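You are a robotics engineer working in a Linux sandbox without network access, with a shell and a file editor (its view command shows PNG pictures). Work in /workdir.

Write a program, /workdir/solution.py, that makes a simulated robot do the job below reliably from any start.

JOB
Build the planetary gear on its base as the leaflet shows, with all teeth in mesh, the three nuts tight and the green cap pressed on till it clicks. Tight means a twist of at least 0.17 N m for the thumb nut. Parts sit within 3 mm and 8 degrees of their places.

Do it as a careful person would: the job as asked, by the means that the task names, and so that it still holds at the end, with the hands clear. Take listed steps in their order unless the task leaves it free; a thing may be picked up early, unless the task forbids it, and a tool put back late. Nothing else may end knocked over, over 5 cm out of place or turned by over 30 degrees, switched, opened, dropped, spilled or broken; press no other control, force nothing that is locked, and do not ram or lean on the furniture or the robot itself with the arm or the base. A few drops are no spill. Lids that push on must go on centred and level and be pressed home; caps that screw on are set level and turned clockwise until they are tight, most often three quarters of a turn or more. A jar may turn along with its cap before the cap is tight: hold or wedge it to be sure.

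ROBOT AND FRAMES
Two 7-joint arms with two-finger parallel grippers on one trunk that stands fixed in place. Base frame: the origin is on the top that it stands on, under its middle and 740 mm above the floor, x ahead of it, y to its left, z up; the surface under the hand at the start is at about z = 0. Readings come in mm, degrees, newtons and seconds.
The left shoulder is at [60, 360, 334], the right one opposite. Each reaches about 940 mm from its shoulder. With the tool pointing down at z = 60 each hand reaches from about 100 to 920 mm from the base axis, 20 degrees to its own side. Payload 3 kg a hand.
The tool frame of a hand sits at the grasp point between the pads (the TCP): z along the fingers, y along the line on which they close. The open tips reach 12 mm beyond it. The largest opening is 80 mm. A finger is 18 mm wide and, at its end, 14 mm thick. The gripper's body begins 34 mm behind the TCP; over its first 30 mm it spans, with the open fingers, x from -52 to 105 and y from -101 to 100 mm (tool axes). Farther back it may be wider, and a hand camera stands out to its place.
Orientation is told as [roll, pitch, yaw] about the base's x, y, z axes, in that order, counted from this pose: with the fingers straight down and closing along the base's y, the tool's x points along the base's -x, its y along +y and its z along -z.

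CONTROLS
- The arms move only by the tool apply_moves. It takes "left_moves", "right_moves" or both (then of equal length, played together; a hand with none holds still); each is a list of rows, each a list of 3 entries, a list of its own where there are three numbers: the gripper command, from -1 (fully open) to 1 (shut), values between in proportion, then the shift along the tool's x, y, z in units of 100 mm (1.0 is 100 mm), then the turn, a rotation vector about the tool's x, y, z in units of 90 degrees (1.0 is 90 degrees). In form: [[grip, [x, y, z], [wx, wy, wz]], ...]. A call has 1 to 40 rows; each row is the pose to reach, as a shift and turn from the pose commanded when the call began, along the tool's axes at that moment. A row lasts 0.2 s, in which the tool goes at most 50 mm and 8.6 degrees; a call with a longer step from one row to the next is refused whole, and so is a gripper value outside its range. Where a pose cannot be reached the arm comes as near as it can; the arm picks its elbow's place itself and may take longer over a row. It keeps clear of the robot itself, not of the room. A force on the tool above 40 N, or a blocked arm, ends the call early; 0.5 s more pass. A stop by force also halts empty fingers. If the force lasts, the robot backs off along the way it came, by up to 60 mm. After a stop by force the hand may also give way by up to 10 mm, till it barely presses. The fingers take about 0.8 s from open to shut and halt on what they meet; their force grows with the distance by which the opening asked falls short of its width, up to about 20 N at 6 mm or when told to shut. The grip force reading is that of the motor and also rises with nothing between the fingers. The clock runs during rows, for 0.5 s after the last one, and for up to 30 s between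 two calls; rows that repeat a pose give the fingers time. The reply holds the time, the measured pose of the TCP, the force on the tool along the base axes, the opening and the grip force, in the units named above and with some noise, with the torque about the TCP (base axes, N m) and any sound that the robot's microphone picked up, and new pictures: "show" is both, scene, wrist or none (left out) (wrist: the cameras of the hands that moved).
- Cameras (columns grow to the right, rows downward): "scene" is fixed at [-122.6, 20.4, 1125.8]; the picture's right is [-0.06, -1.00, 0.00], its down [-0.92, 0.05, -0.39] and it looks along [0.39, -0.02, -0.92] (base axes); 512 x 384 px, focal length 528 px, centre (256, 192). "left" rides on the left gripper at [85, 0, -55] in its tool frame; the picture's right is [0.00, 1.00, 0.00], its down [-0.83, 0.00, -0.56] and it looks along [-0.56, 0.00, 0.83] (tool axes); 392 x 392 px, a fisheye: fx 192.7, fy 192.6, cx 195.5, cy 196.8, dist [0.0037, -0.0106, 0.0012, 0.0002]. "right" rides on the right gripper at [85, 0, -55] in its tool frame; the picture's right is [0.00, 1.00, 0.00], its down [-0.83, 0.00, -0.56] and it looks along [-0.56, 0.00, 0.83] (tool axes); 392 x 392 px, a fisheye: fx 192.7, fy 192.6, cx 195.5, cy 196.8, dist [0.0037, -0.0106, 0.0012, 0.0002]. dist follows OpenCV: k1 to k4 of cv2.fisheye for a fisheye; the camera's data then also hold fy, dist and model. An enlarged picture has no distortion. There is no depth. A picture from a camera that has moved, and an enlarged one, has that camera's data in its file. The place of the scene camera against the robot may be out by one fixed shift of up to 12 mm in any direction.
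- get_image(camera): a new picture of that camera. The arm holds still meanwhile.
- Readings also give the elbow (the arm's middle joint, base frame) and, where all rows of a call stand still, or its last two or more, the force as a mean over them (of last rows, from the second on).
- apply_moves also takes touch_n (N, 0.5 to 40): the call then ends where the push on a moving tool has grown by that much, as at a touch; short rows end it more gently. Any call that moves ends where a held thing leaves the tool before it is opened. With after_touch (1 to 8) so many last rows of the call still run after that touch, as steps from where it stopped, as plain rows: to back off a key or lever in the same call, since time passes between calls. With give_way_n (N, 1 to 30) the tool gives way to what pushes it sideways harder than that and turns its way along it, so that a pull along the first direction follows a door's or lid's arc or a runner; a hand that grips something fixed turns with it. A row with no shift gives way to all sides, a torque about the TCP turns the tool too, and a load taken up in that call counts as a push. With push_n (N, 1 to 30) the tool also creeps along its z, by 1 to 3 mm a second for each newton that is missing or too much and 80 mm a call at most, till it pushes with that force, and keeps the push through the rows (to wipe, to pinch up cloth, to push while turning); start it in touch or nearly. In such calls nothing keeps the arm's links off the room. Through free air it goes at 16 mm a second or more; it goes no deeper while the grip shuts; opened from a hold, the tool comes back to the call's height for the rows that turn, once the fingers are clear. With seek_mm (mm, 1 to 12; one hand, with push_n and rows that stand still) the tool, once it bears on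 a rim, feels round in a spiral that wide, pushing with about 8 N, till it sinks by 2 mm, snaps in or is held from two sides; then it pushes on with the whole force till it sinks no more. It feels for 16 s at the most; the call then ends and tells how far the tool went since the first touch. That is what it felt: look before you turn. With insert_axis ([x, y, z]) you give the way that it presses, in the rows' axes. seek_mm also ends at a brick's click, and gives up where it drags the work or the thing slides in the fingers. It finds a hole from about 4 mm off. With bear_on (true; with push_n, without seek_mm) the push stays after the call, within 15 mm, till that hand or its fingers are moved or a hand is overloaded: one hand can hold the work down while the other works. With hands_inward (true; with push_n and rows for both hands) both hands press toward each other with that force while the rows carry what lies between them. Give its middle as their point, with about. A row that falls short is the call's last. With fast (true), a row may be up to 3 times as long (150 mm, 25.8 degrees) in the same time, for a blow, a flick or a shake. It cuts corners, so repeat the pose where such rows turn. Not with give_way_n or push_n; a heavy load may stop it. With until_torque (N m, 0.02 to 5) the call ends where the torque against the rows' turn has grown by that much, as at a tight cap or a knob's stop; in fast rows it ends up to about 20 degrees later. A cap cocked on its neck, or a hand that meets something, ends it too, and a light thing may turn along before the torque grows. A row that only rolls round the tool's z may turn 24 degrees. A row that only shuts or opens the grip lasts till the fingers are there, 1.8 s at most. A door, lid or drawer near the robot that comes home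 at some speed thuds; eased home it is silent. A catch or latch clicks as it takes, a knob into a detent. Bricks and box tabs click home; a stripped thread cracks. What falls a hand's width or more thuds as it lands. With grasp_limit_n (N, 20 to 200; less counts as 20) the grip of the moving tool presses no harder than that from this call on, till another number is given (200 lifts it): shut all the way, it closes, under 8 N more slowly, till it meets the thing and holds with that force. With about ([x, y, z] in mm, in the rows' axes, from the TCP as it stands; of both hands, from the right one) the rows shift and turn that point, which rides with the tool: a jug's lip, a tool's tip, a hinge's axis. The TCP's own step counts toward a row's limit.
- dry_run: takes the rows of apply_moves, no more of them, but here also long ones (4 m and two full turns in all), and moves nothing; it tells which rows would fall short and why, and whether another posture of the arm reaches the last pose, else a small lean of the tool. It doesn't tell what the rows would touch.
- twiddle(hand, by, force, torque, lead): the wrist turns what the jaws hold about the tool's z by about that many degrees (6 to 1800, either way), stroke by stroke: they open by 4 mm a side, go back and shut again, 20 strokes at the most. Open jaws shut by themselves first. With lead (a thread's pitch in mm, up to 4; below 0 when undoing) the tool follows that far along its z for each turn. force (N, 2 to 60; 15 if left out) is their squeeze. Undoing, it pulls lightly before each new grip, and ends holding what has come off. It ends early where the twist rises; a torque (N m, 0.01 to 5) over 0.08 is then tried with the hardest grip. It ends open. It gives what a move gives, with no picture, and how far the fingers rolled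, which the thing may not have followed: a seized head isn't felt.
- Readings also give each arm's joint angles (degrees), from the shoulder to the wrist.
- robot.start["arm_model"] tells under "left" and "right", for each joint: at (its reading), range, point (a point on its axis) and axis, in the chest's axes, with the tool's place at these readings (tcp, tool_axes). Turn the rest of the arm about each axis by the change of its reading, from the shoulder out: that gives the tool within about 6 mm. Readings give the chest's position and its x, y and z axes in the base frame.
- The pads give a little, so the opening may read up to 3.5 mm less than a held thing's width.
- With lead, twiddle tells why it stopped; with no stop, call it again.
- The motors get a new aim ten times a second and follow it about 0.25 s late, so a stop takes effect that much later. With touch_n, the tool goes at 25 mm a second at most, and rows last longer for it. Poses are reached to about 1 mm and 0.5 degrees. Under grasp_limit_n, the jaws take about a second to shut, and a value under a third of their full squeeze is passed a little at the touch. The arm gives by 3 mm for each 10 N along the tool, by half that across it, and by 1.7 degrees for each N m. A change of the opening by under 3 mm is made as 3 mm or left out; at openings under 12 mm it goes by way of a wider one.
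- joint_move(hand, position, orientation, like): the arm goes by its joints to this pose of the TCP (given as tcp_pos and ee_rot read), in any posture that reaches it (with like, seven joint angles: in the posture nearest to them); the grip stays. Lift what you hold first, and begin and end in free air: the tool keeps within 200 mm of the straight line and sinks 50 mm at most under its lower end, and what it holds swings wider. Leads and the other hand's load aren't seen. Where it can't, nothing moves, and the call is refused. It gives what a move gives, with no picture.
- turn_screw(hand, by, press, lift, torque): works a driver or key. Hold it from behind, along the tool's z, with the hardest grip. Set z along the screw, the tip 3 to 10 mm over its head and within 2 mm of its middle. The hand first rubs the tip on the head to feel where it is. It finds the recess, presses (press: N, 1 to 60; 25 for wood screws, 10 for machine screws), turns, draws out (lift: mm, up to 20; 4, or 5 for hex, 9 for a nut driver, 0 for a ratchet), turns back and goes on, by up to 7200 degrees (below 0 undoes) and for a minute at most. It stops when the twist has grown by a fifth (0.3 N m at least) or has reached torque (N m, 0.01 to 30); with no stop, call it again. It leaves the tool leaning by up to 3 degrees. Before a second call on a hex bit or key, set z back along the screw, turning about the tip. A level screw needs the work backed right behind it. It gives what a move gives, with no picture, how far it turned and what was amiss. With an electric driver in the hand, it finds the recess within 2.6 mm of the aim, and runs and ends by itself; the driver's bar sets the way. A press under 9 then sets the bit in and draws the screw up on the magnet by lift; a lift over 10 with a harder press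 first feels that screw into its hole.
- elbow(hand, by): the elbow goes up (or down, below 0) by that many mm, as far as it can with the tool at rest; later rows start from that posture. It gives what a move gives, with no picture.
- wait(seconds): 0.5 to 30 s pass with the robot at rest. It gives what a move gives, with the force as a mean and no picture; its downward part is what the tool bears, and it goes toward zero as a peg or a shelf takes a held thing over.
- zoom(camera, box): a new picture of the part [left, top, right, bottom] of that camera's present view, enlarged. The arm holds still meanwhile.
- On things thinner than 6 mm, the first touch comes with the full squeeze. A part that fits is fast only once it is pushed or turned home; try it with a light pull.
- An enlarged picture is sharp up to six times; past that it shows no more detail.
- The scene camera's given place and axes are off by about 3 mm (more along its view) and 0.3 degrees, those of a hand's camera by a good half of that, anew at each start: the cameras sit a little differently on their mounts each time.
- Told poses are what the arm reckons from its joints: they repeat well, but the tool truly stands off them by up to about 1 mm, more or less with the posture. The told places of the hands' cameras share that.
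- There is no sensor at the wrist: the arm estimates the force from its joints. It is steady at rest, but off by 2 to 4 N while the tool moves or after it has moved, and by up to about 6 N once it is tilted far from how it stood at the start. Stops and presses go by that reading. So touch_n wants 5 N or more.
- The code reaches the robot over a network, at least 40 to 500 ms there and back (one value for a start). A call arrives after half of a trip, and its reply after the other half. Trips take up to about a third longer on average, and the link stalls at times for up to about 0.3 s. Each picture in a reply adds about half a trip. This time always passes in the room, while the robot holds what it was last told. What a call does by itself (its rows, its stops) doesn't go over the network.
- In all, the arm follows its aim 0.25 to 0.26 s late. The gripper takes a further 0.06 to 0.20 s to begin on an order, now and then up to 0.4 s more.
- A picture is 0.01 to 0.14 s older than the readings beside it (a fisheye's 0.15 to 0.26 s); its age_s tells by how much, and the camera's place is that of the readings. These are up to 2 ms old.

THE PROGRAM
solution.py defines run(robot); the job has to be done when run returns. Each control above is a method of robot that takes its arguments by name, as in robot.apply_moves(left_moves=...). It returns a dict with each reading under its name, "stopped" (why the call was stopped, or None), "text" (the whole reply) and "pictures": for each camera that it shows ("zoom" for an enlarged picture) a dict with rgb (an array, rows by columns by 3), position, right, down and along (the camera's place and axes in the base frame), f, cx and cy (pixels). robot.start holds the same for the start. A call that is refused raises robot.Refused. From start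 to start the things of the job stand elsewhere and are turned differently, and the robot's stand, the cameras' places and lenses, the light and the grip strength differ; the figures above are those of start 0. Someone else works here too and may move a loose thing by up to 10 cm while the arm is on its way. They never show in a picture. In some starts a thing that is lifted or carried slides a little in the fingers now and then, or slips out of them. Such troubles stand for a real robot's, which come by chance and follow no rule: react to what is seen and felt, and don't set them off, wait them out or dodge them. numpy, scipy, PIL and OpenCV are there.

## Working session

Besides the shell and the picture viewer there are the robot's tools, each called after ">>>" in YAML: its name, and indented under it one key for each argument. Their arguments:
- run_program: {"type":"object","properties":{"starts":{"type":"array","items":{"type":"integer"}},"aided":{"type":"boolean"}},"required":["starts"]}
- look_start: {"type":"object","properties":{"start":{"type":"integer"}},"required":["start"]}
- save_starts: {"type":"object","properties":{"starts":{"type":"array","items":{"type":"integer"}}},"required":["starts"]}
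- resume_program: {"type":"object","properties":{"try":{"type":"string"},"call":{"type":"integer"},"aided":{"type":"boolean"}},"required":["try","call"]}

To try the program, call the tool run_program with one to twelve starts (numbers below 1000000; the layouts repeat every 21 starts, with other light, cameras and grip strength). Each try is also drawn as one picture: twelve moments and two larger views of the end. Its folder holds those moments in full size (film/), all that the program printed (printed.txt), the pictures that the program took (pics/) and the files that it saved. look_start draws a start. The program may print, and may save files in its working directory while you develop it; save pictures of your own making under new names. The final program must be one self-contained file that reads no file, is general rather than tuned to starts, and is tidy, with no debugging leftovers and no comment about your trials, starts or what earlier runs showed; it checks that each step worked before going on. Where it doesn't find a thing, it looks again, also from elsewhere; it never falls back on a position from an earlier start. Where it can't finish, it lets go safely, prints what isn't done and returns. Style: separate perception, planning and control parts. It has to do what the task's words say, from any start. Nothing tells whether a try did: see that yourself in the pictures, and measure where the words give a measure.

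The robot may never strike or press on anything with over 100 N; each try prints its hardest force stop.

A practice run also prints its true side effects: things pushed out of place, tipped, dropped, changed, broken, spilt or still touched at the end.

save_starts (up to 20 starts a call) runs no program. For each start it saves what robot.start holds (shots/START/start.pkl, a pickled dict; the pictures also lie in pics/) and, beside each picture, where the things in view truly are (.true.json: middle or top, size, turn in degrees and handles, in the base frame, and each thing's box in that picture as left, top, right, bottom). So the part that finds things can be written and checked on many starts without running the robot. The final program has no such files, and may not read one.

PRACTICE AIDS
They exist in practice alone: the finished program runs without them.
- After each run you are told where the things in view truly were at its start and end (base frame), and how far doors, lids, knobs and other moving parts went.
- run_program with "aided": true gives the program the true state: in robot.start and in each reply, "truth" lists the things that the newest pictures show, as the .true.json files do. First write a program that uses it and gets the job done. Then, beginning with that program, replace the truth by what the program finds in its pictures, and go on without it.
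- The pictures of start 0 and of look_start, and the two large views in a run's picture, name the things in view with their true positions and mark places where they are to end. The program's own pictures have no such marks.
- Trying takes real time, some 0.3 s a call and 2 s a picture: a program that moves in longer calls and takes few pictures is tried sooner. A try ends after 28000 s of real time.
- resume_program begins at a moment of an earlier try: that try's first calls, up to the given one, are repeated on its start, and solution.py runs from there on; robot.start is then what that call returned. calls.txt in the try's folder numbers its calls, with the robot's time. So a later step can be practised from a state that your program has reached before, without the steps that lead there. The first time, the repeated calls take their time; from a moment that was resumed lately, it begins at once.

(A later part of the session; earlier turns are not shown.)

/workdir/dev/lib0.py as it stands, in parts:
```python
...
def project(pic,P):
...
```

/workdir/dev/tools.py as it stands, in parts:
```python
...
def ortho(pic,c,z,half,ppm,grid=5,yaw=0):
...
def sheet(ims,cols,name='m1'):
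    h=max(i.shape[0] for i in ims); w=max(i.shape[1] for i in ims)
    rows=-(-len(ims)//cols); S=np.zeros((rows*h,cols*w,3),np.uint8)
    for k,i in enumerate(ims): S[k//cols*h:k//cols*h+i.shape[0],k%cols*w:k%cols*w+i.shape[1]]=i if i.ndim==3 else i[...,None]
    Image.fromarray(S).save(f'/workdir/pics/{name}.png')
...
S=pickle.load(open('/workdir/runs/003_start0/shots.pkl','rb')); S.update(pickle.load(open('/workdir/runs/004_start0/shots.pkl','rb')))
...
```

>>> run_program:
  starts: [0]

```text
start 0: the program ran to its end; ended at 103 s after 63 calls; force stops 0; side effects: none; picture: runs/005_start0/film.png
truly, at the start (base frame, mm): bronze bush middle [520.0, 245.0, 5.0], turned -76.0 degrees; planet carrier middle [364.0, 198.0, 11.0], turned -100.0 degrees; ring gear middle [167.0, 72.0, 13.0], turned -74.0 degrees; planet gear middle [198.0, 263.0, 9.0], turned -69.0 degrees; planet gear middle [266.0, 252.0, 9.0], turned -71.0 degrees; planet gear middle [219.0, 375.0, 9.0], turned -57.0 degrees; sun gear middle [439.0, 293.0, 12.0], turned -75.0 degrees; planet carrier middle [424.0, -122.0, 11.0], turned -111.0 degrees; ring gear middle [224.0, -143.0, 13.0], turned -72.0 degrees; planet gear middle [208.0, -276.0, 9.0], turned -103.0 degrees; planet gear middle [295.0, -282.0, 9.0], turned -87.0 degrees; planet gear middle [176.0, -376.0, 9.0], turned -89.0 degrees; sun gear middle [456.0, -478.0, 12.0], turned -72.0 degrees; top bridge middle [450.0, -344.0, 8.0], turned -89.0 degrees; white handwheel middle [466.0, 369.0, 14.0], turned -68.0 degrees; thumb nut middle [426.0, 85.0, 7.0], turned -125.0 degrees
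truly, at the end (base frame, mm): bronze bush middle [520.0, 245.0, 5.0], turned -76.0 degrees; planet carrier middle [364.0, 198.0, 11.0], turned -100.0 degrees; ring gear middle [167.0, 72.0, 13.0], turned -74.0 degrees; planet gear middle [198.0, 263.0, 9.0], turned -69.0 degrees; planet gear middle [266.0, 252.0, 9.0], turned -71.0 degrees; planet gear middle [219.0, 375.0, 9.0], turned -57.0 degrees; sun gear middle [438.0, 292.0, 12.0], turned -77.0 degrees; planet carrier middle [424.0, -122.0, 11.0], turned -111.0 degrees; ring gear middle [224.0, -143.0, 13.0], turned -72.0 degrees; planet gear middle [208.0, -276.0, 9.0], turned -103.0 degrees; planet gear middle [295.0, -282.0, 9.0], turned -87.0 degrees; planet gear middle [176.0, -376.0, 9.0], turned -89.0 degrees; sun gear middle [456.0, -478.0, 12.0], turned -72.0 degrees; top bridge middle [450.0, -344.0, 8.0], turned -89.0 degrees; white handwheel middle [465.0, 369.0, 14.0], turned -69.0 degrees; thumb nut middle [425.0, 85.0, 7.0], turned -125.0 degrees

left_torque: [0.19, -0.01, 0.17]
left_opening: 22.5
left_grip_force: 20.1
left_joint angles: [6.4, 19.1, 2.0, 155.9, -7.1, 5.0, 15.2]
left_elbow: [239.9, 336.9, 606.0]
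right_tcp_pos: [379.7, -109.8, 290.0]
right_ee_rot: [-0.2, -55.9, 90.2]
right_ft_force: [-0.9, 0.5, -1.3]
right_mean force: [-0.88, 0.47, -1.35]
right_torque: [-0.33, -0.11, -0.34]
right_opening: 80.0
right_grip_force: 0.2
right_joint angles: [75.1, -41.7, -49.7, 164.2, 48.3, 24.4, -105.6]
right_elbow: [76.9, -541.0, 604.8]
left joints allow a turn about the tool's z of: [270.0, -160.0]
chest position: [-0.1, 0.1, 333.9]
chest axes: [[1.0, 0.0, 0.0], [0.0, 1.0, 0.0], [0.0, 0.0, 1.0]]
sun_under 81.79596543312073 [380.   30.  249.6] [-89.8, -0.1, 0.1] 22.5
time: 64.2
left_tcp_pos: [541.0, 454.3, 17.0]
left_ee_rot: [0.0, 0.0, 0.0]
left_ft_force: [-1.2, -1.7, 3.8]
left_mean force: [-1.22, -1.7, 3.79]
left_torque: [0.17, -0.04, 0.16]
left_opening: 21.1
left_grip_force: 19.7
left_joint angles: [-8.3, 28.3, -2.2, 136.6, 4.0, 15.1, -14.1]
left_elbow: [280.0, 395.0, 573.1]
right_tcp_pos: [379.7, -109.8, 290.0]
right_ee_rot: [-0.2, -55.9, 90.2]
right_ft_force: [0.2, 0.6, -1.4]
right_mean force: [0.17, 0.53, -1.39]
right_torque: [-0.3, -0.07, -0.31]
right_opening: 80.0
right_grip_force: 0.1
right_joint angles: [75.1, -41.7, -49.7, 164.2, 48.3, 24.4, -105.6]
right_elbow: [76.9, -540.7, 605.1]
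left joints allow a turn about the tool's z of: [240.0, -170.0]
chest position: [-0.1, 0.1, 333.9]
chest axes: [[1.0, 0.0, 0.0], [0.0, 1.0, 0.0], [0.0, 0.0, 1.0]]
cap_under 117.79888892173767 [379.8  30.3 249.8] [-90.1, -0.1, 0.2] 21.1
time: 88.5
left_tcp_pos: [426.0, 84.9, 13.9]
left_ee_rot: [0.0, 0.0, 0.1]
left_ft_force: [0.0, -1.7, 2.7]
left_mean force: [-0.01, -1.49, 2.59]
left_torque: [0.15, 0.08, 0.19]
left_opening: 24.2
left_grip_force: 19.8
left_joint angles: [24.8, 26.7, 8.6, 141.9, -18.5, 12.3, 50.8]
left_elbow: [250.0, 257.9, 579.8]
right_tcp_pos: [379.8, -109.8, 289.9]
right_ee_rot: [-0.2, -55.9, 90.2]
right_ft_force: [0.4, -0.1, -1.4]
right_mean force: [0.44, -0.13, -1.43]
right_torque: [-0.23, -0.03, -0.32]
right_opening: 80.0
right_grip_force: 0.1
right_joint angles: [75.1, -41.7, -49.7, 164.2, 48.3, 24.4, -105.6]
right_elbow: [77.1, -541.0, 604.9]
left joints allow a turn about the tool's z of: [290.0, -130.0]
chest position: [-0.1, 0.1, 333.9]
chest axes: [[1.0, 0.0, 0.0], [0.0, 1.0, 0.0], [0.0, 0.0, 1.0]]
nut_under 171.14999437332153 [380.2  29.9 250.6] [-89.8, -0.2, 0.2] 24.2
182.78998637199402
```

```bash
cd /workdir/dev; grep -v -e joint -e elbow -e chest /workdir/runs/005_start0/printed.txt | grep -v right_ | cut -c1-200; cat >> tools.py <<'E'
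S.update(pickle.load(open('/workdir/runs/005_start0/shots.pkl','rb')))
E
python3 - <<'E'
from tools import *
s=pickle.load(open('/workdir/runs/005_start0/shots.pkl','rb')); print(list(s))
sheet([v['rgb'] for v in s.values()],4)
E
```

```text
time: 4.4
left_tcp_pos: [526.0, 323.0, 312.2]
left_ee_rot: [0.0, -0.1, 0.0]
left_ft_force: [0.0, -0.3, 0.1]
left_torque: [-0.06, -0.03, -0.06]
left_opening: 80.0
left_grip_force: 0.2
hand_y 16.850375413894653 [379.4 149.9 250.5] [0.0, 0.0, 0.0] 80.0
hand_z 19.435189485549927 [380.1 110.  250.3] [-89.8, -0.3, 0.1] 80.0
time: 19.1
left_tcp_pos: [466.2, 368.1, 28.6]
left_ee_rot: [-0.1, -0.2, 0.2]
left_ft_force: [-0.1, -0.7, 2.0]
left_mean force: [-0.05, -0.63, 1.9]
left_torque: [0.18, 0.01, 0.03]
left_opening: 50.8
left_grip_force: 19.7
wheel_under 59.25189828872681 [379.4  29.6 249.4] [-90.2, 0.0, 0.1] 50.8
time: 42.2
left_tcp_pos: [439.0, 292.8, 23.7]
left_ee_rot: [0.0, -0.1, -0.1]
left_ft_force: [-1.0, -2.2, 1.8]
left_mean force: [-1.0, -2.24, 1.8]
left_torque: [0.19, -0.01, 0.17]
left_opening: 22.5
left_grip_force: 20.1
sun_under 81.79596543312073 [380.   30.  249.6] [-89.8, -0.1, 0.1] 22.5
time: 64.2
left_tcp_pos: [541.0, 454.3, 17.0]
left_ee_rot: [0.0, 0.0, 0.0]
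left_ft_force: [-1.2, -1.7, 3.8]
left_mean force: [-1.22, -1.7, 3.79]
left_torque: [0.17, -0.04, 0.16]
left_opening: 21.1
left_grip_force: 19.7
cap_under 117.79888892173767 [379.8  30.3 249.8] [-90.1, -0.1, 0.2] 21.1
time: 88.5
left_tcp_pos: [426.0, 84.9, 13.9]
left_ee_rot: [0.0, 0.0, 0.1]
left_ft_force: [0.0, -1.7, 2.7]
left_mean force: [-0.01, -1.49, 2.59]
left_torque: [0.15, 0.08, 0.19]
left_opening: 24.2
left_grip_force: 19.8
nut_under 171.14999437332153 [380.2  29.9 250.6] [-89.8, -0.2, 0.2] 24.2
182.78998637199402
['hand_y', 'hand_z', 'wheel_held', 'wheel_under', 'sun_held', 'sun_under', 'cap_held', 'cap_under', 'nut_held', 'nut_under']
```

View /workdir/pics/m1.png

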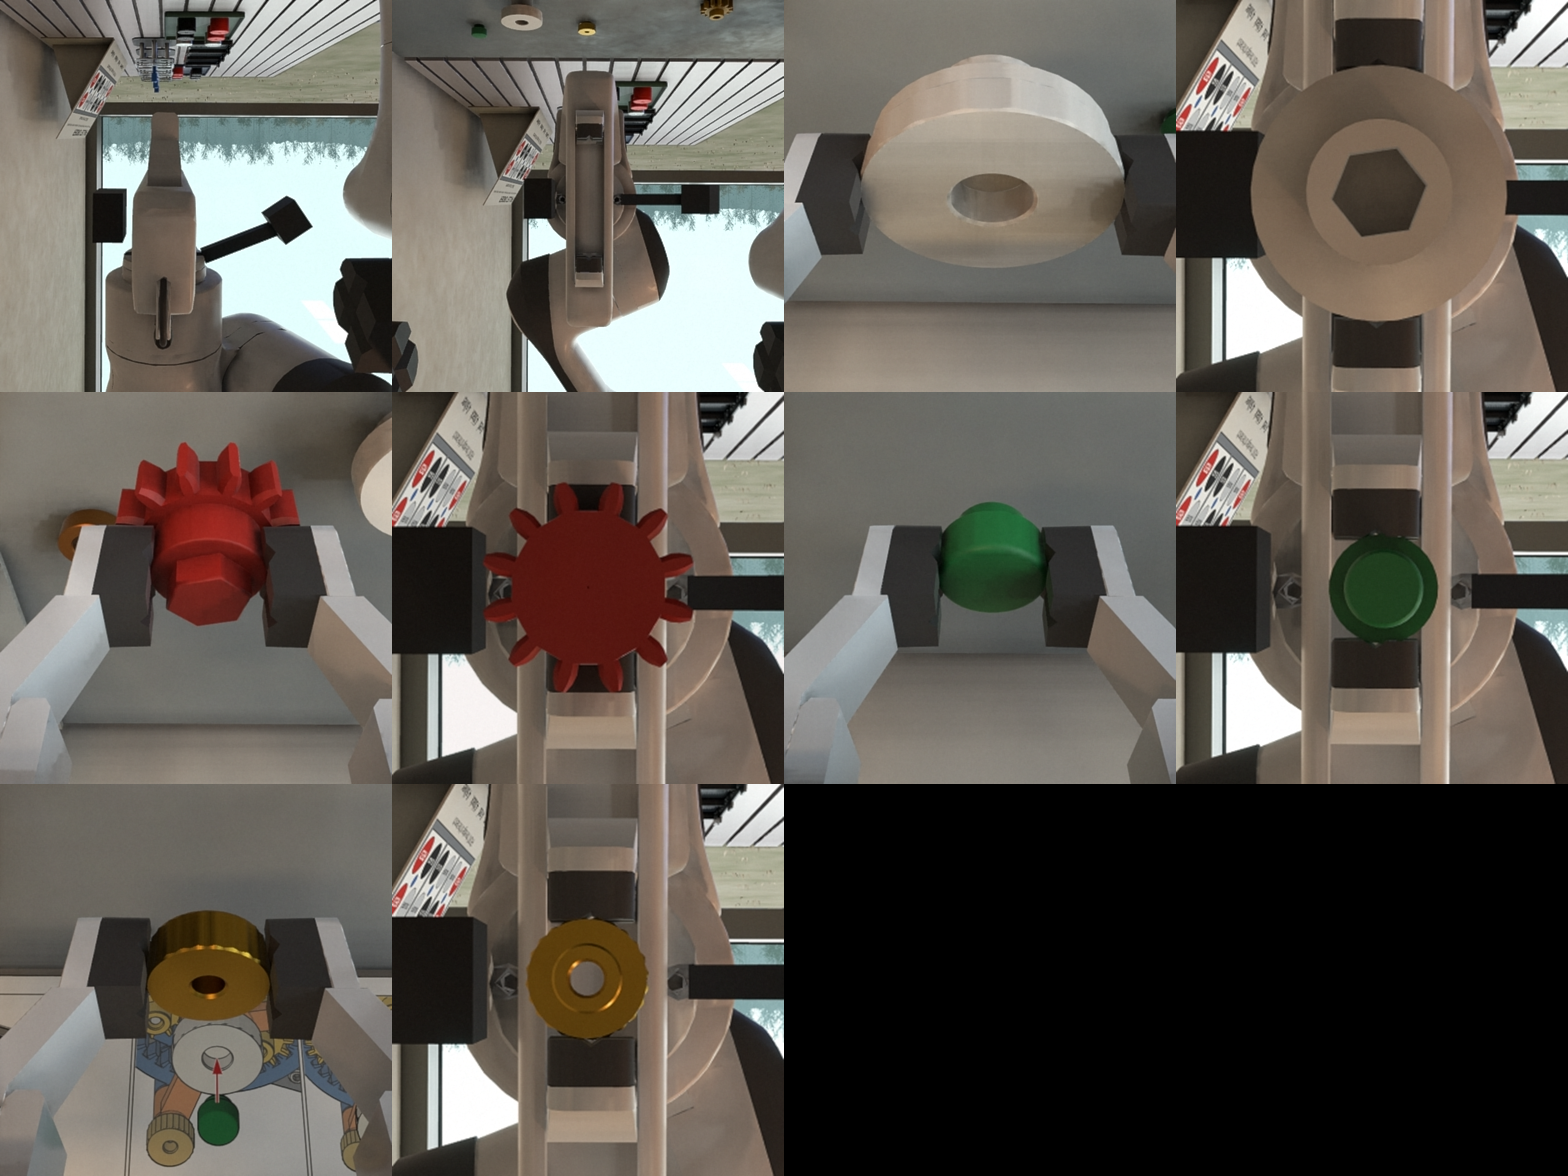

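```bash
cd /workdir/dev; python3 - <<'E'
from tools import *
def plane(pic,o,ex,ey,half,ppm,grid=10):
    n=int(2*half*ppm); a=(np.arange(n)+.5)/ppm-half
    X,Y=np.meshgrid(a,-a); P=o+X[...,None]*ex+Y[...,None]*ey
    u=project(pic,P).astype(np.float32)-.5
    im=cv2.remap(pic['rgb'],u[...,0],u[...,1],cv2.INTER_CUBIC)
    im=(255*(im/255.)**.6).astype(np.uint8)
    for g in np.arange(-(half//grid)*grid,half+.01,grid):
        for h in np.arange(-(half//grid)*grid,half+.01,grid):
            cv2.circle(im,(int((g+half)*ppm),int((half-h)*ppm)),2 if (g%50==0 and h%50==0) else 1,(255,0,0) if (g==0 or h==0) else (0,255,255),-1)
    return im
p=S['hand_y']; o,R=p['tcp']
a=plane(p,o,R[:,0],-R[:,2],120,3)
p=S['hand_z']; o,R=p['tcp']
b=plane(p,o-R[:,2]*40,R[:,0],R[:,1],120,3)
sheet([a,b],2)
ims=[]
for s in (1,2,5,8,9,11,12,14):
    st=pickle.load(open(f'/workdir/shots/{s}/start.pkl','rb'))
    A=[ortho(st['pictures'][k],(400,0),5,750,.5,0,-90)[190:-170] for k in ('left','right')]
    im=A[0].copy(); im[:,375:]=A[1][:,375:]
    for x in range(100,800,100):
        for y in range(-700,701,100): cv2.circle(im,(int((750-y)*.5),int((750-(x-400))*.5)-190),1,(0,255,255),-1)
    ims.append(im)
sheet(ims,2,'m2')
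E
```

```text
(no output)
```

View /workdir/pics/m1.png

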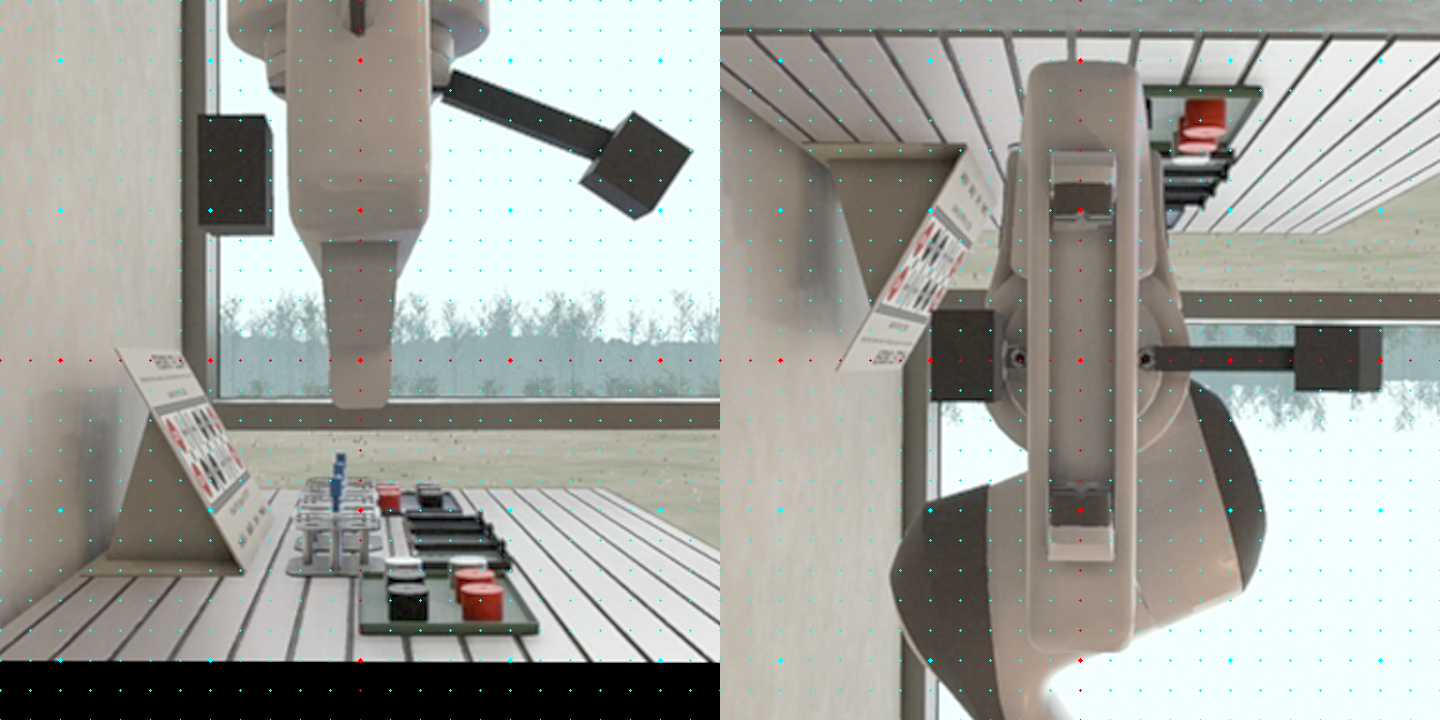

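View /workdir/pics/m2.png

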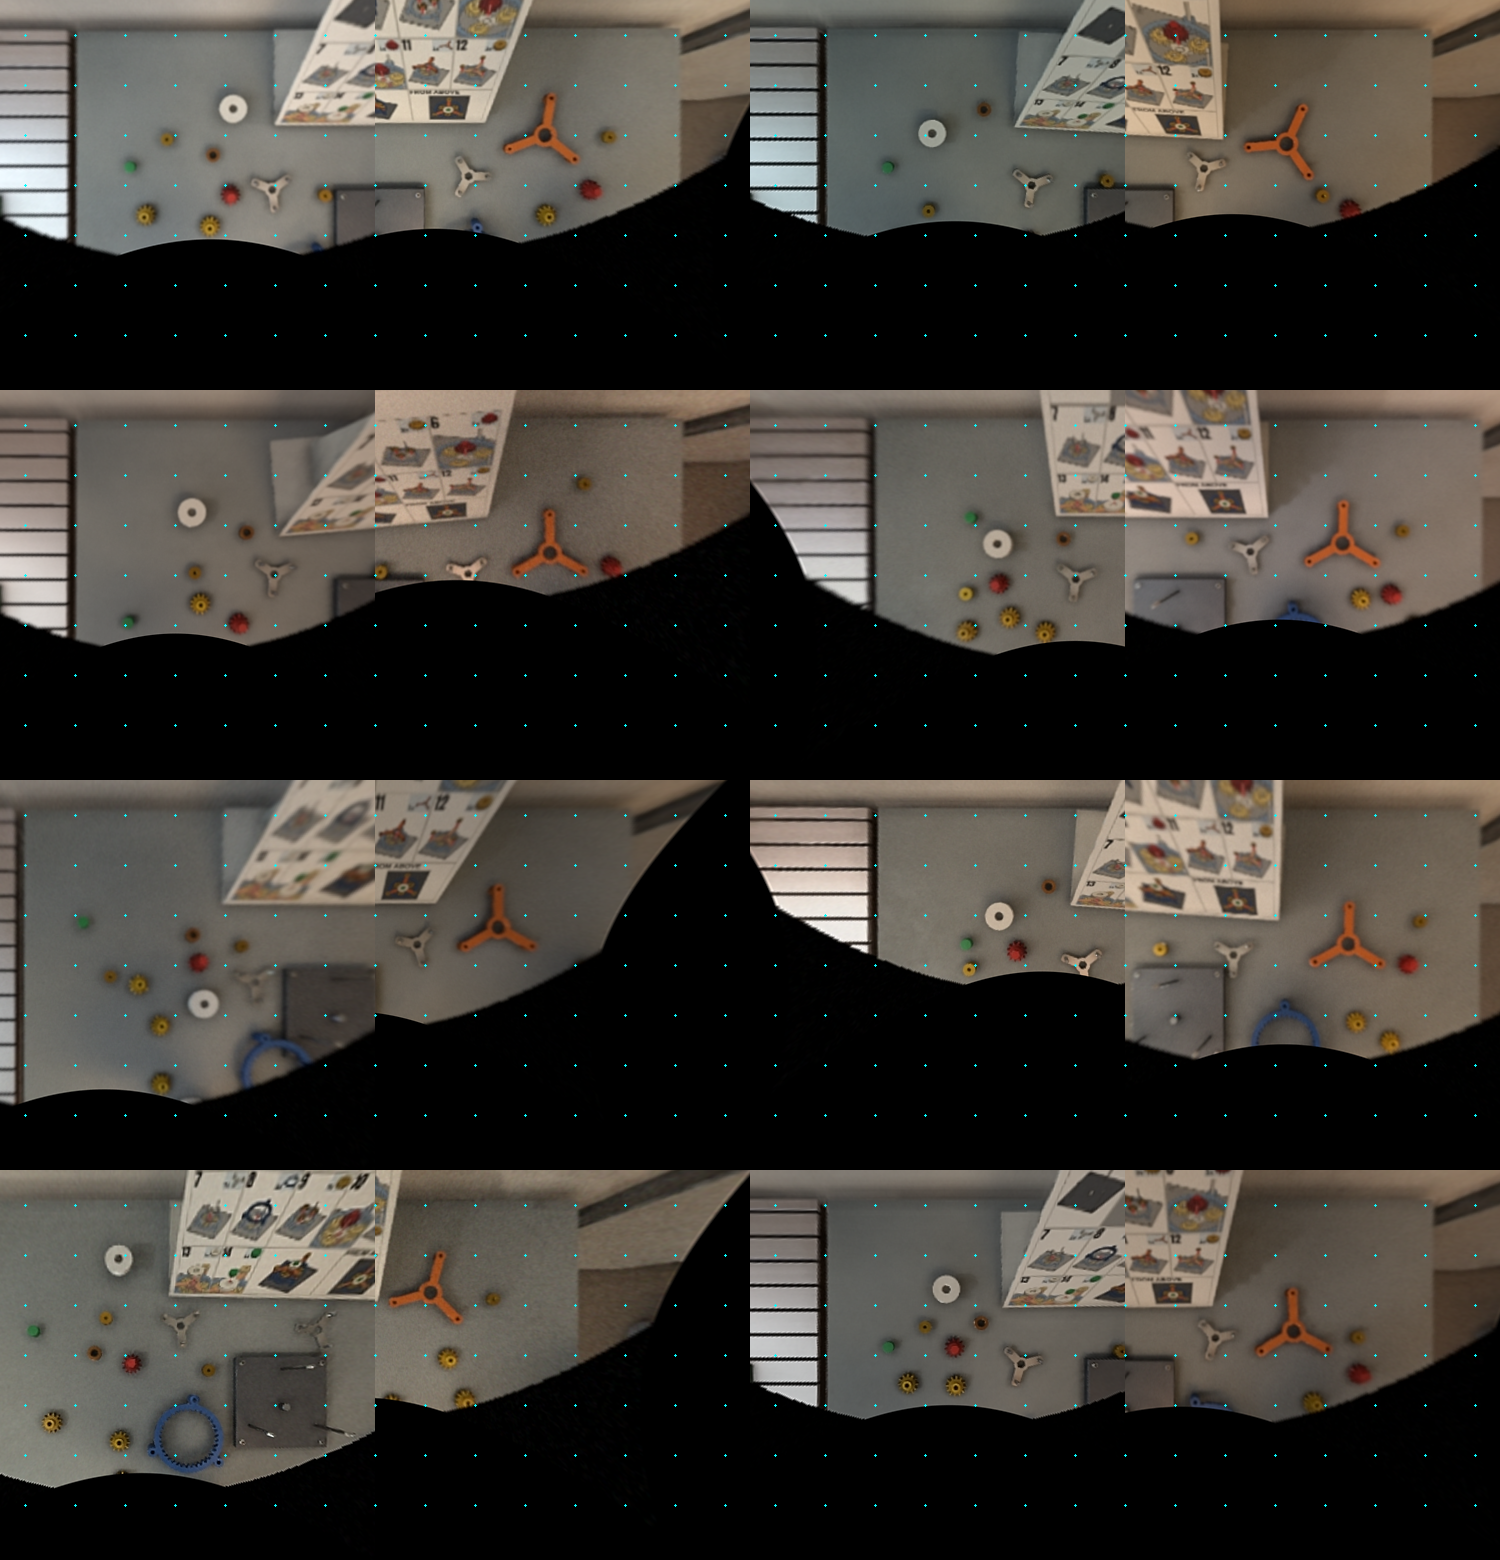

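```bash
cd /workdir/dev; cat > p0_head.py <<'E'
"""Builds the two-stage planetary gear of the leaflet with two arms.

Parts: geometry (models of the parts and of the hand), perception (finding the
parts and fitting their models to the hand cameras' pictures), planning (where
each part belongs, how to hold it), control (moving the arms), and the job.
Lengths are in mm, angles in degrees, forces in N.
"""
import math

import cv2
import numpy as np
from scipy.spatial.transform import Rotation

E
cat > p1_geom.py <<'E'

# =============================================================================
# Geometry
# =============================================================================

def rotation(vector):
    return Rotation.from_rotvec(vector, degrees=True).as_matrix()


def about_z(angle):
    return rotation([0.0, 0.0, angle])


def polar(radius, angle):
    return radius * np.array([math.cos(math.radians(angle)), math.sin(math.radians(angle)), 0.0])


def wrap(angle, period=360.0):
    return (angle + period / 2) % period - period / 2


def norm(vector):
    return float(np.linalg.norm(vector))


class Pose:
    """A rigid placement: rotation matrix R and position p."""

    def __init__(self, R, p):
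        self.R, self.p = np.array(R, float), np.array(p, float)

    @staticmethod
    def upright(p, yaw=0.0):
        return Pose(about_z(yaw), p)

    def __matmul__(self, other):
        return Pose(self.R @ other.R, self.R @ other.p + self.p)

    def inverse(self):
        return Pose(self.R.T, -self.R.T @ self.p)

    def apply(self, points):
        return np.asarray(points, float) @ self.R.T + self.p

    def shifted(self, shift):
        return Pose(self.R, self.p + shift)

    def raised(self, height):
        return self.shifted([0.0, 0.0, height])

    def turned(self, angle, centre=None):
        """Turned about the vertical through centre (default: its own position)."""
        centre = self.p if centre is None else centre
        return Pose(about_z(angle) @ self.R, centre + about_z(angle) @ (self.p - centre))

    @property
    def yaw(self):
        return math.degrees(math.atan2(self.R[1, 0] - self.R[0, 1], self.R[0, 0] + self.R[1, 1]))

    @property
    def tilt(self):
        return math.degrees(math.acos(np.clip(self.R[2, 2], -1, 1)))


def circle(radius, centre=(0.0, 0.0), count=None):
    count = count or 4 * max(6, round(radius * 1.1))
    angles = np.arange(count) * 2 * np.pi / count
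    return np.stack([np.cos(angles), np.sin(angles)], 1) * radius + np.asarray(centre)[:2]


def repeated(points, count):
    """The points, then their copies turned about the origin."""
    return np.vstack([np.asarray(points, float) @ about_z(360 * k / count)[:2, :2].T for k in range(count)])


def hexagon(across_flats):
    return repeated([[across_flats / 2, across_flats / math.sqrt(12)]], 6)


def rectangle(x0, x1, y0, y1):
    return np.array([[x0, y0], [x1, y0], [x1, y1], [x0, y1]], float)


def toothed(flank, count):
    """Gear outline with a tooth on the x axis; flank lists (radius, half width) from root to tip."""
    return repeated([(r, -w) for r, w in flank] + [(r, w) for r, w in flank[::-1]], count)


class Prism:
    """Upright prism from z0 to z1; the outline and the holes run counter-clockwise."""

    CELL = 0.2

    def __init__(self, outline, z0, z1, holes=(), seen=True):
        self.loops = [outline] + [hole[::-1] for hole in holes]
        self.z0, self.z1, self.seen = z0, z1, seen
        self.corner = outline.min(0) - 2 * self.CELL
        self.mask = np.zeros(np.ceil(np.ptp(outline, axis=0) / self.CELL).astype(int)[::-1] + 5, np.uint8)
        cv2.fillPoly(self.mask, [np.round((loop - self.corner) / self.CELL * 16).astype(np.int32)
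                                 for loop in self.loops], 1, shift=4)
        self.middle = (outline.min(0) + outline.max(0)) / 2
        self.reach = np.linalg.norm(outline - self.middle, axis=1).max()

    def covers(self, xy):
        cell = np.round((xy - self.corner) / self.CELL).astype(int)
        rows, columns = self.mask.shape
        return self.mask[np.clip(cell[..., 1], 0, rows - 1), np.clip(cell[..., 0], 0, columns - 1)] > 0

    def contains(self, points):
        return self.covers(points[:, :2]) & (points[:, 2] > self.z0) & (points[:, 2] < self.z1)

    def hides(self, points, eye):
        """Which of the points this prism hides from the eye."""
        rays = eye - points
        rise = np.where(np.abs(rays[:, 2]) < 1e-6, 1e-6, rays[:, 2])
        ends = np.sort(np.clip((np.array([[self.z0], [self.z1]]) - points[:, 2]) / rise, 0, 1), axis=0)
        first, last = (points[:, :2] + rays[:, :2] * end[:, None] for end in ends)
        lengths = np.linalg.norm(last - first, axis=1)
        near = (ends[1] > ends[0]) & (np.linalg.norm((first + last) / 2 - self.middle, axis=1)
                                      < self.reach + lengths / 2)
        hidden = np.zeros(len(points), bool)
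        if near.any():
            steps = np.linspace(0, 1, int(np.clip(lengths[near].max() / 0.8, 3, 60)))[:, None, None]
            hidden[near] = self.covers(first[near] + (last - first)[near] * steps).any(0)
        return hidden


class Shape:
    """A solid made of prisms, with sample points along its edges."""

    GAP = 0.45

    def __init__(self, prisms, spacing=1.5):
        self.prisms, self.spacing = prisms, spacing
        rims = [self._rim(prism, loop, top) for prism in prisms if prism.seen
                for loop in prism.loops for top in (True, False)]
        self.rims = np.concatenate(rims, axis=1) if rims else np.zeros((3, 0, 3))

    def contains(self, points):
        return np.any([prism.contains(points) for prism in self.prisms], axis=0)

    def _rim(self, prism, loop, top):
        """Points, tangents and probes (points just outside) along one level edge."""
        sides = np.roll(loop, -1, axis=0) - loop
        lengths = np.linalg.norm(sides, axis=1)
        counts = np.maximum(np.round(lengths / self.spacing), 1).astype(int)
        side = np.repeat(np.arange(len(loop)), counts)
        along = np.concatenate([(np.arange(n) + 0.5) / n for n in counts])[:, None]
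        points = np.c_[loop[side] + sides[side] * along, np.full(len(side), prism.z1 if top else prism.z0)]
        tangents = np.c_[sides[side] / lengths[side, None], np.zeros(len(side))]
        outside = points + np.cross(tangents, [0, 0, self.GAP])
        up = np.array([0, 0, self.GAP if top else -self.GAP])
        real = ~self.contains(outside - up) & ~self.contains(outside + up)
        return np.array([points, tangents, outside + up * top])[:, real]

    def edges(self, eye):
        """The rims, and the upright edges that are outlines as seen from the eye."""
        found = [self.rims]
        for prism in self.prisms:
            for loop in prism.loops if prism.seen and prism.z1 - prism.z0 > 2 * self.spacing else ():
                sides = np.roll(loop, -1, axis=0) - loop
                normals = sides[:, ::-1] * [1, -1] / np.linalg.norm(sides, axis=1)[:, None]
                facing = ((eye[:2] - loop) * normals).sum(1) > 0
                before = np.roll(normals, 1, axis=0)
                turning = (facing != np.roll(facing, 1)) & ((before * sides).sum(1) < 0)
                outward = (normals + before)[turning]
                outward *= self.GAP / np.linalg.norm(outward, axis=1)[:, None]
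                heights = np.arange(prism.z0 + self.spacing, prism.z1 - self.spacing / 2, self.spacing)
                points = np.c_[np.tile(loop[turning], (len(heights), 1)), np.repeat(heights, turning.sum())]
                probes = points + np.c_[np.tile(outward, (len(heights), 1)), np.zeros(len(points))]
                upright = np.array([points, np.tile([0.0, 0.0, 1.0], (len(points), 1)), probes])
                found.append(upright[:, ~self.contains(probes)])
        return np.concatenate(found, axis=1)


class Body:
    """A shape at a pose."""

    def __init__(self, shape, pose):
        self.shape, self.pose = shape, pose

    def hides(self, points, eye):
        inverse = self.pose.inverse()
        points, eye = inverse.apply(points), inverse.apply(eye)
        return np.any([prism.hides(points, eye) for prism in self.shape.prisms], axis=0)
E
cat > cal_shapes.py <<'E'
D=dict(
 bush=dict(ro=13.8,ri=7.9,z1=8.8,z0=0.2),
 carrier=dict(hub=13.6,hex=15.4,w=8,L=45,rc=5.5,t=4,pin=3.9,pz=21.7,pr=36),
 planet=dict(r0=14.3,w0=1.9,r1=18,w1=1.8,r2=20.4,w2=.8,t=11.3,z0=.7,hub=8.8,hz=17.8,bore=4.5),
 sun=dict(r0=14.3,w0=1.9,r1=18,w1=1.8,r2=20.4,w2=.8,t=11.3,z0=.7,hub=11.5,hz=20.8,hex=14.6,xz=24.8),
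 ring=dict(ro=66.5,r0=57.7,w0=3,r2=51.5,w2=.7,z0=13,z1=25,br=73.5,bo=9.7,bi=4.6,bz0=.2,bz1=24.9),
 bridge=dict(br=73.5,bo=9.7,bi=4.6,z0=10,z1=16,w=8,ro=21,ri=14,cz0=10,bz0=.2),
 wheel=dict(ro=25.8,z0=15,z1=27.9,sh=13.3,ri=8.3,sz0=.2),
 nut=dict(ro=12.4,z0=3,z1=12.8,sh=7.5,ri=4.2),
 cap=dict(ro=10.8,z0=7,z1=15.7,sh=8),
 base=dict(h=90,t=12,stub=7.1,sz=26,pr=73.5,post=3.9,pz=88,z0=.1,sx=78,sr=5,sh=15),
)
def make(k,d):
    g=type('g',(),d)
    if k=='bush': return Shape([Prism(circle(g.ro,count=60),g.z0,g.z1,[circle(g.ri,count=36)])])
    if k=='carrier':
        arc=[(g.L-g.rc+g.rc*math.sin(a),-g.w+g.rc-g.rc*math.cos(a)) for a in np.linspace(0,np.pi/2,5)]
        x0=math.sqrt(g.hub**2-g.w**2); a0=math.degrees(math.asin(g.w/g.hub))
        arm=[(x0,-g.w)]+arc+[(x,-y) for x,y in arc[::-1]]+[polar(g.hub,a)[:2] for a in np.linspace(a0,120-a0,6)[:-1]]
        return Shape([Prism(repeated(arm,3),0,g.t,[hexagon(g.hex)])]+[Prism(circle(g.pin,polar(g.pr,a),24),g.t,g.pz) for a in (0,120,240)])
    if k in('planet','sun'):
        T=toothed([(g.r0,g.w0),(g.r1,g.w1),(g.r2,g.w2)],12)
        if k=='planet': return Shape([Prism(T,g.z0,g.t),Prism(circle(g.hub,count=40),g.t,g.hz,[circle(g.bore,count=24)])])
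        return Shape([Prism(T,g.z0,g.t),Prism(circle(g.hub,count=48),g.t,g.hz),Prism(hexagon(g.hex),g.hz,g.xz)])
    if k=='ring':
        return Shape([Prism(circle(g.ro,count=144),g.z0,g.z1,[toothed([(g.r0,g.w0),(g.r2,g.w2)],36)])]+[Prism(circle(g.bo,polar(g.br,a),32),g.bz0,g.bz1,[circle(g.bi,polar(g.br,a),24)]) for a in (0,120,240)],2.5)
    if k=='bridge':
        return Shape([Prism(circle(g.ro,count=60),g.cz0,g.z1,[circle(g.ri,count=48)])]+[Prism(rectangle(17,g.br-6,-g.w,g.w)@about_z(a)[:2,:2].T,g.z0,g.z1) for a in (0,120,240)]+[Prism(circle(g.bo,polar(g.br,a),32),g.bz0,g.z1,[circle(g.bi,polar(g.br,a),24)]) for a in (0,120,240)],2)
    if k=='wheel': return Shape([Prism(circle(g.ro,count=96),g.z0,g.z1,[circle(g.ri,count=36)]),Prism(circle(g.sh,count=48),g.sz0,g.z0)])
    if k=='nut': return Shape([Prism(circle(g.ro,count=56),g.z0,g.z1,[circle(g.ri,count=24)]),Prism(circle(g.sh,count=32),0,g.z0,[circle(g.ri,count=24)])])
    if k=='cap': return Shape([Prism(circle(g.ro,count=48),g.z0,g.z1),Prism(circle(g.sh,count=36),0,g.z0)])
    if k=='base':
        return Shape([Prism(rectangle(-g.h,g.h,-g.h,g.h),g.z0,g.t),Prism(circle(g.stub,count=32),g.t,g.sz)]+[Prism(circle(g.post,polar(g.pr,a),24),g.t,g.pz) for a in (0,120,240)],2.5)
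E
cat > p2_view.py <<'E'


# =============================================================================
# Perception: pictures and model fitting
# =============================================================================

class View:
    """A picture with its camera: pose (columns: right, down, along) and lens."""

    BINS = 12
    OPPONENTS = np.array([[0.33, 0.33, 0.33], [0.7, -0.7, 0.0], [0.35, 0.35, -0.7]], np.float32)

    def __init__(self, picture, pose):
        self.rgb, self.pose = picture["rgb"], pose
        self.focal = np.array([picture["f"], picture.get("fy", picture["f"])])
        self.centre = np.array([picture["cx"], picture["cy"]]) - 0.5
        self.distortion = picture["dist"] if picture.get("model") == "fisheye" else None
        self.valid = picture.get("valid")
        self._gradients = None

    def project(self, points):
        local = (np.asarray(points, float) - self.pose.p) @ self.pose.R
        if self.distortion is None:
            return self.centre + self.focal * local[..., :2] / np.maximum(local[..., 2:], 1e-3)
        radius = np.maximum(np.linalg.norm(local[..., :2], axis=-1, keepdims=True), 1e-9)
        angle = np.arctan2(radius, local[..., 2:])
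        bent = angle * (1 + sum(k * angle ** (2 * n + 2) for n, k in enumerate(self.distortion)))
        return self.centre + self.focal * local[..., :2] * bent / radius

    def shows(self, pixels, margin=3):
        size = np.array(self.rgb.shape[1::-1])
        inside = ((pixels >= margin) & (pixels <= size - 1 - margin)).all(-1)
        if self.valid is not None:
            cells = np.clip(np.round(pixels), 0, size - 1).astype(int)
            inside &= self.valid[cells[..., 1], cells[..., 0]]
        return inside

    def scale(self, point):
        """Pixels per mm around a point."""
        pixels = self.project(point + np.vstack([np.zeros(3), np.eye(3)]))
        return norm(pixels[1:] - pixels[0]) / math.sqrt(2)

    @property
    def gradients(self):
        if self._gradients is None:
            image = cv2.GaussianBlur(np.sqrt(self.rgb.astype(np.float32) + 25) @ self.OPPONENTS.T, (0, 0), 0.9)
            self._gradients = [cv2.Scharr(image, cv2.CV_32F, *order, scale=25 / 32) for order in ((1, 0), (0, 1))]
        return self._gradients

    def edge_strength(self, pixels, normals):
        """Strength of the picture's edges across the normals, at pixels (rows) x (columns) x 2."""
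        grid = pixels.astype(np.float32)
        gx, gy = (cv2.remap(g, grid[..., 0], grid[..., 1], cv2.INTER_CUBIC) for g in self.gradients)
        across = ((gx * normals[:, None, :1] + gy * normals[:, None, 1:]) ** 2).sum(-1)
        return np.sqrt(across) * across / ((gx ** 2 + gy ** 2).sum(-1) + 1e-6)

    def trace(self, points, tangents):
        """Pixels of edge points, and the edges' normals in the picture."""
        pixels = self.project(points)
        along = self.project(points + 0.1 * tangents) - pixels
        return pixels, along[:, ::-1] * [1, -1] / np.maximum(np.linalg.norm(along, axis=1), 1e-9)[:, None]


def visible_edges(view, body, others=()):
    """Points and tangents, in the body's frame, of the edges that the view shows."""
    eye = view.pose.p
    points, tangents, probes = body.shape.edges(body.pose.inverse().apply(eye))
    probes = body.pose.apply(probes)
    rays = (probes - eye) / np.linalg.norm(probes - eye, axis=1)[:, None]
    seen = view.shows(view.project(probes)) & (np.abs((rays * (tangents @ body.pose.R.T)).sum(1)) < 0.96)
    for blocker in [body] + [other for other in others if other is not body]:
        seen[seen] = ~blocker.hides(probes[seen], eye)
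    return points[seen], tangents[seen]


def edge_offsets(view, pixels, normals, reach):
    """For each pixel, the offset along its normal to the likeliest edge, and that edge's strength."""
    offsets = np.arange(-math.ceil(2 * reach) - 1, math.ceil(2 * reach) + 2) / 2
    strength = view.edge_strength(pixels[:, None] + normals[:, None] * offsets[:, None], normals)
    before, middle, after = strength[:, :-2], strength[:, 1:-1], strength[:, 2:]
    merit = np.sqrt(middle) * ((middle >= before) & (middle > after)) * np.exp(-(offsets[1:-1] / reach) ** 2)
    best = np.arange(len(pixels)), merit.argmax(1)
    fraction = (before - after)[best] / np.minimum(2 * (before - 2 * middle + after)[best], -1e-6)
    return offsets[1:-1][best[1]] + np.clip(fraction, -0.5, 0.5) / 2, middle[best] * (merit[best] > 0)
E
cat > cal.py <<'E'
for f in ('p0_head.py','p1_geom.py','p2_view.py','cal_shapes.py'): exec(open('/workdir/dev/'+f).read())
from tools import S,sheet
import pickle,copy
def campose(p):
    M=np.array([p['right'],p['down'],p['along']]).T; u,_,v=np.linalg.svd(M); return Pose(u@v,p['position'])
def overlay(v,items,k=2):
    im=cv2.resize((255*(v.rgb/255.)**.7).astype(np.uint8),None,fx=k,fy=k,interpolation=cv2.INTER_CUBIC)
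    for px,col in items:
        for x,y in px: cv2.circle(im,(int(((x+.5)*k-.5)*8),int(((y+.5)*k-.5)*8)),7,col,-1,cv2.LINE_AA,3)
    return im
obs=dict(bush=['bush_top','bush_obl'],wheel=['wheel_top','wheel_obl'],sun=['sun_top','sun_obl'],planet=['planet_top','planet_obl'],nut=['nut_top','nut_obl'],
 carrier=['carrier_obl','carrier-60','carrier0'],ring=['ring-120','ring-60','base-60'],base=['base0','base-60','base-120'],cap=['cap'],bridge=['bridge0','bridge60','bridge_obl'])
P0=dict(bush=[520,245,0],wheel=[466,369,0],sun=[439,293,15],planet=[266,252,19],nut=[426,85,0],carrier=[374,196.5,170],ring=[159,69.6,16],base=[298,-10,0],cap=[541,455,0],bridge=[431.6,-344,1])
E
python3 - <<'E'
exec(open('cal.py').read())
ims=[]
for k in ('sun','carrier','ring','base','bridge','nut'):
    sh=make(k,D[k]); v=View(S[obs[k][1]],campose(S[obs[k][1]])); b=Body(sh,Pose.upright(P0[k][:2]+[0],P0[k][2]))
    p,t=visible_edges(v,b); ims.append(overlay(v,[(v.project(b.pose.apply(p)),(0,255,0))],1))
sheet(ims,3)
E
```

```text
(no output)
```

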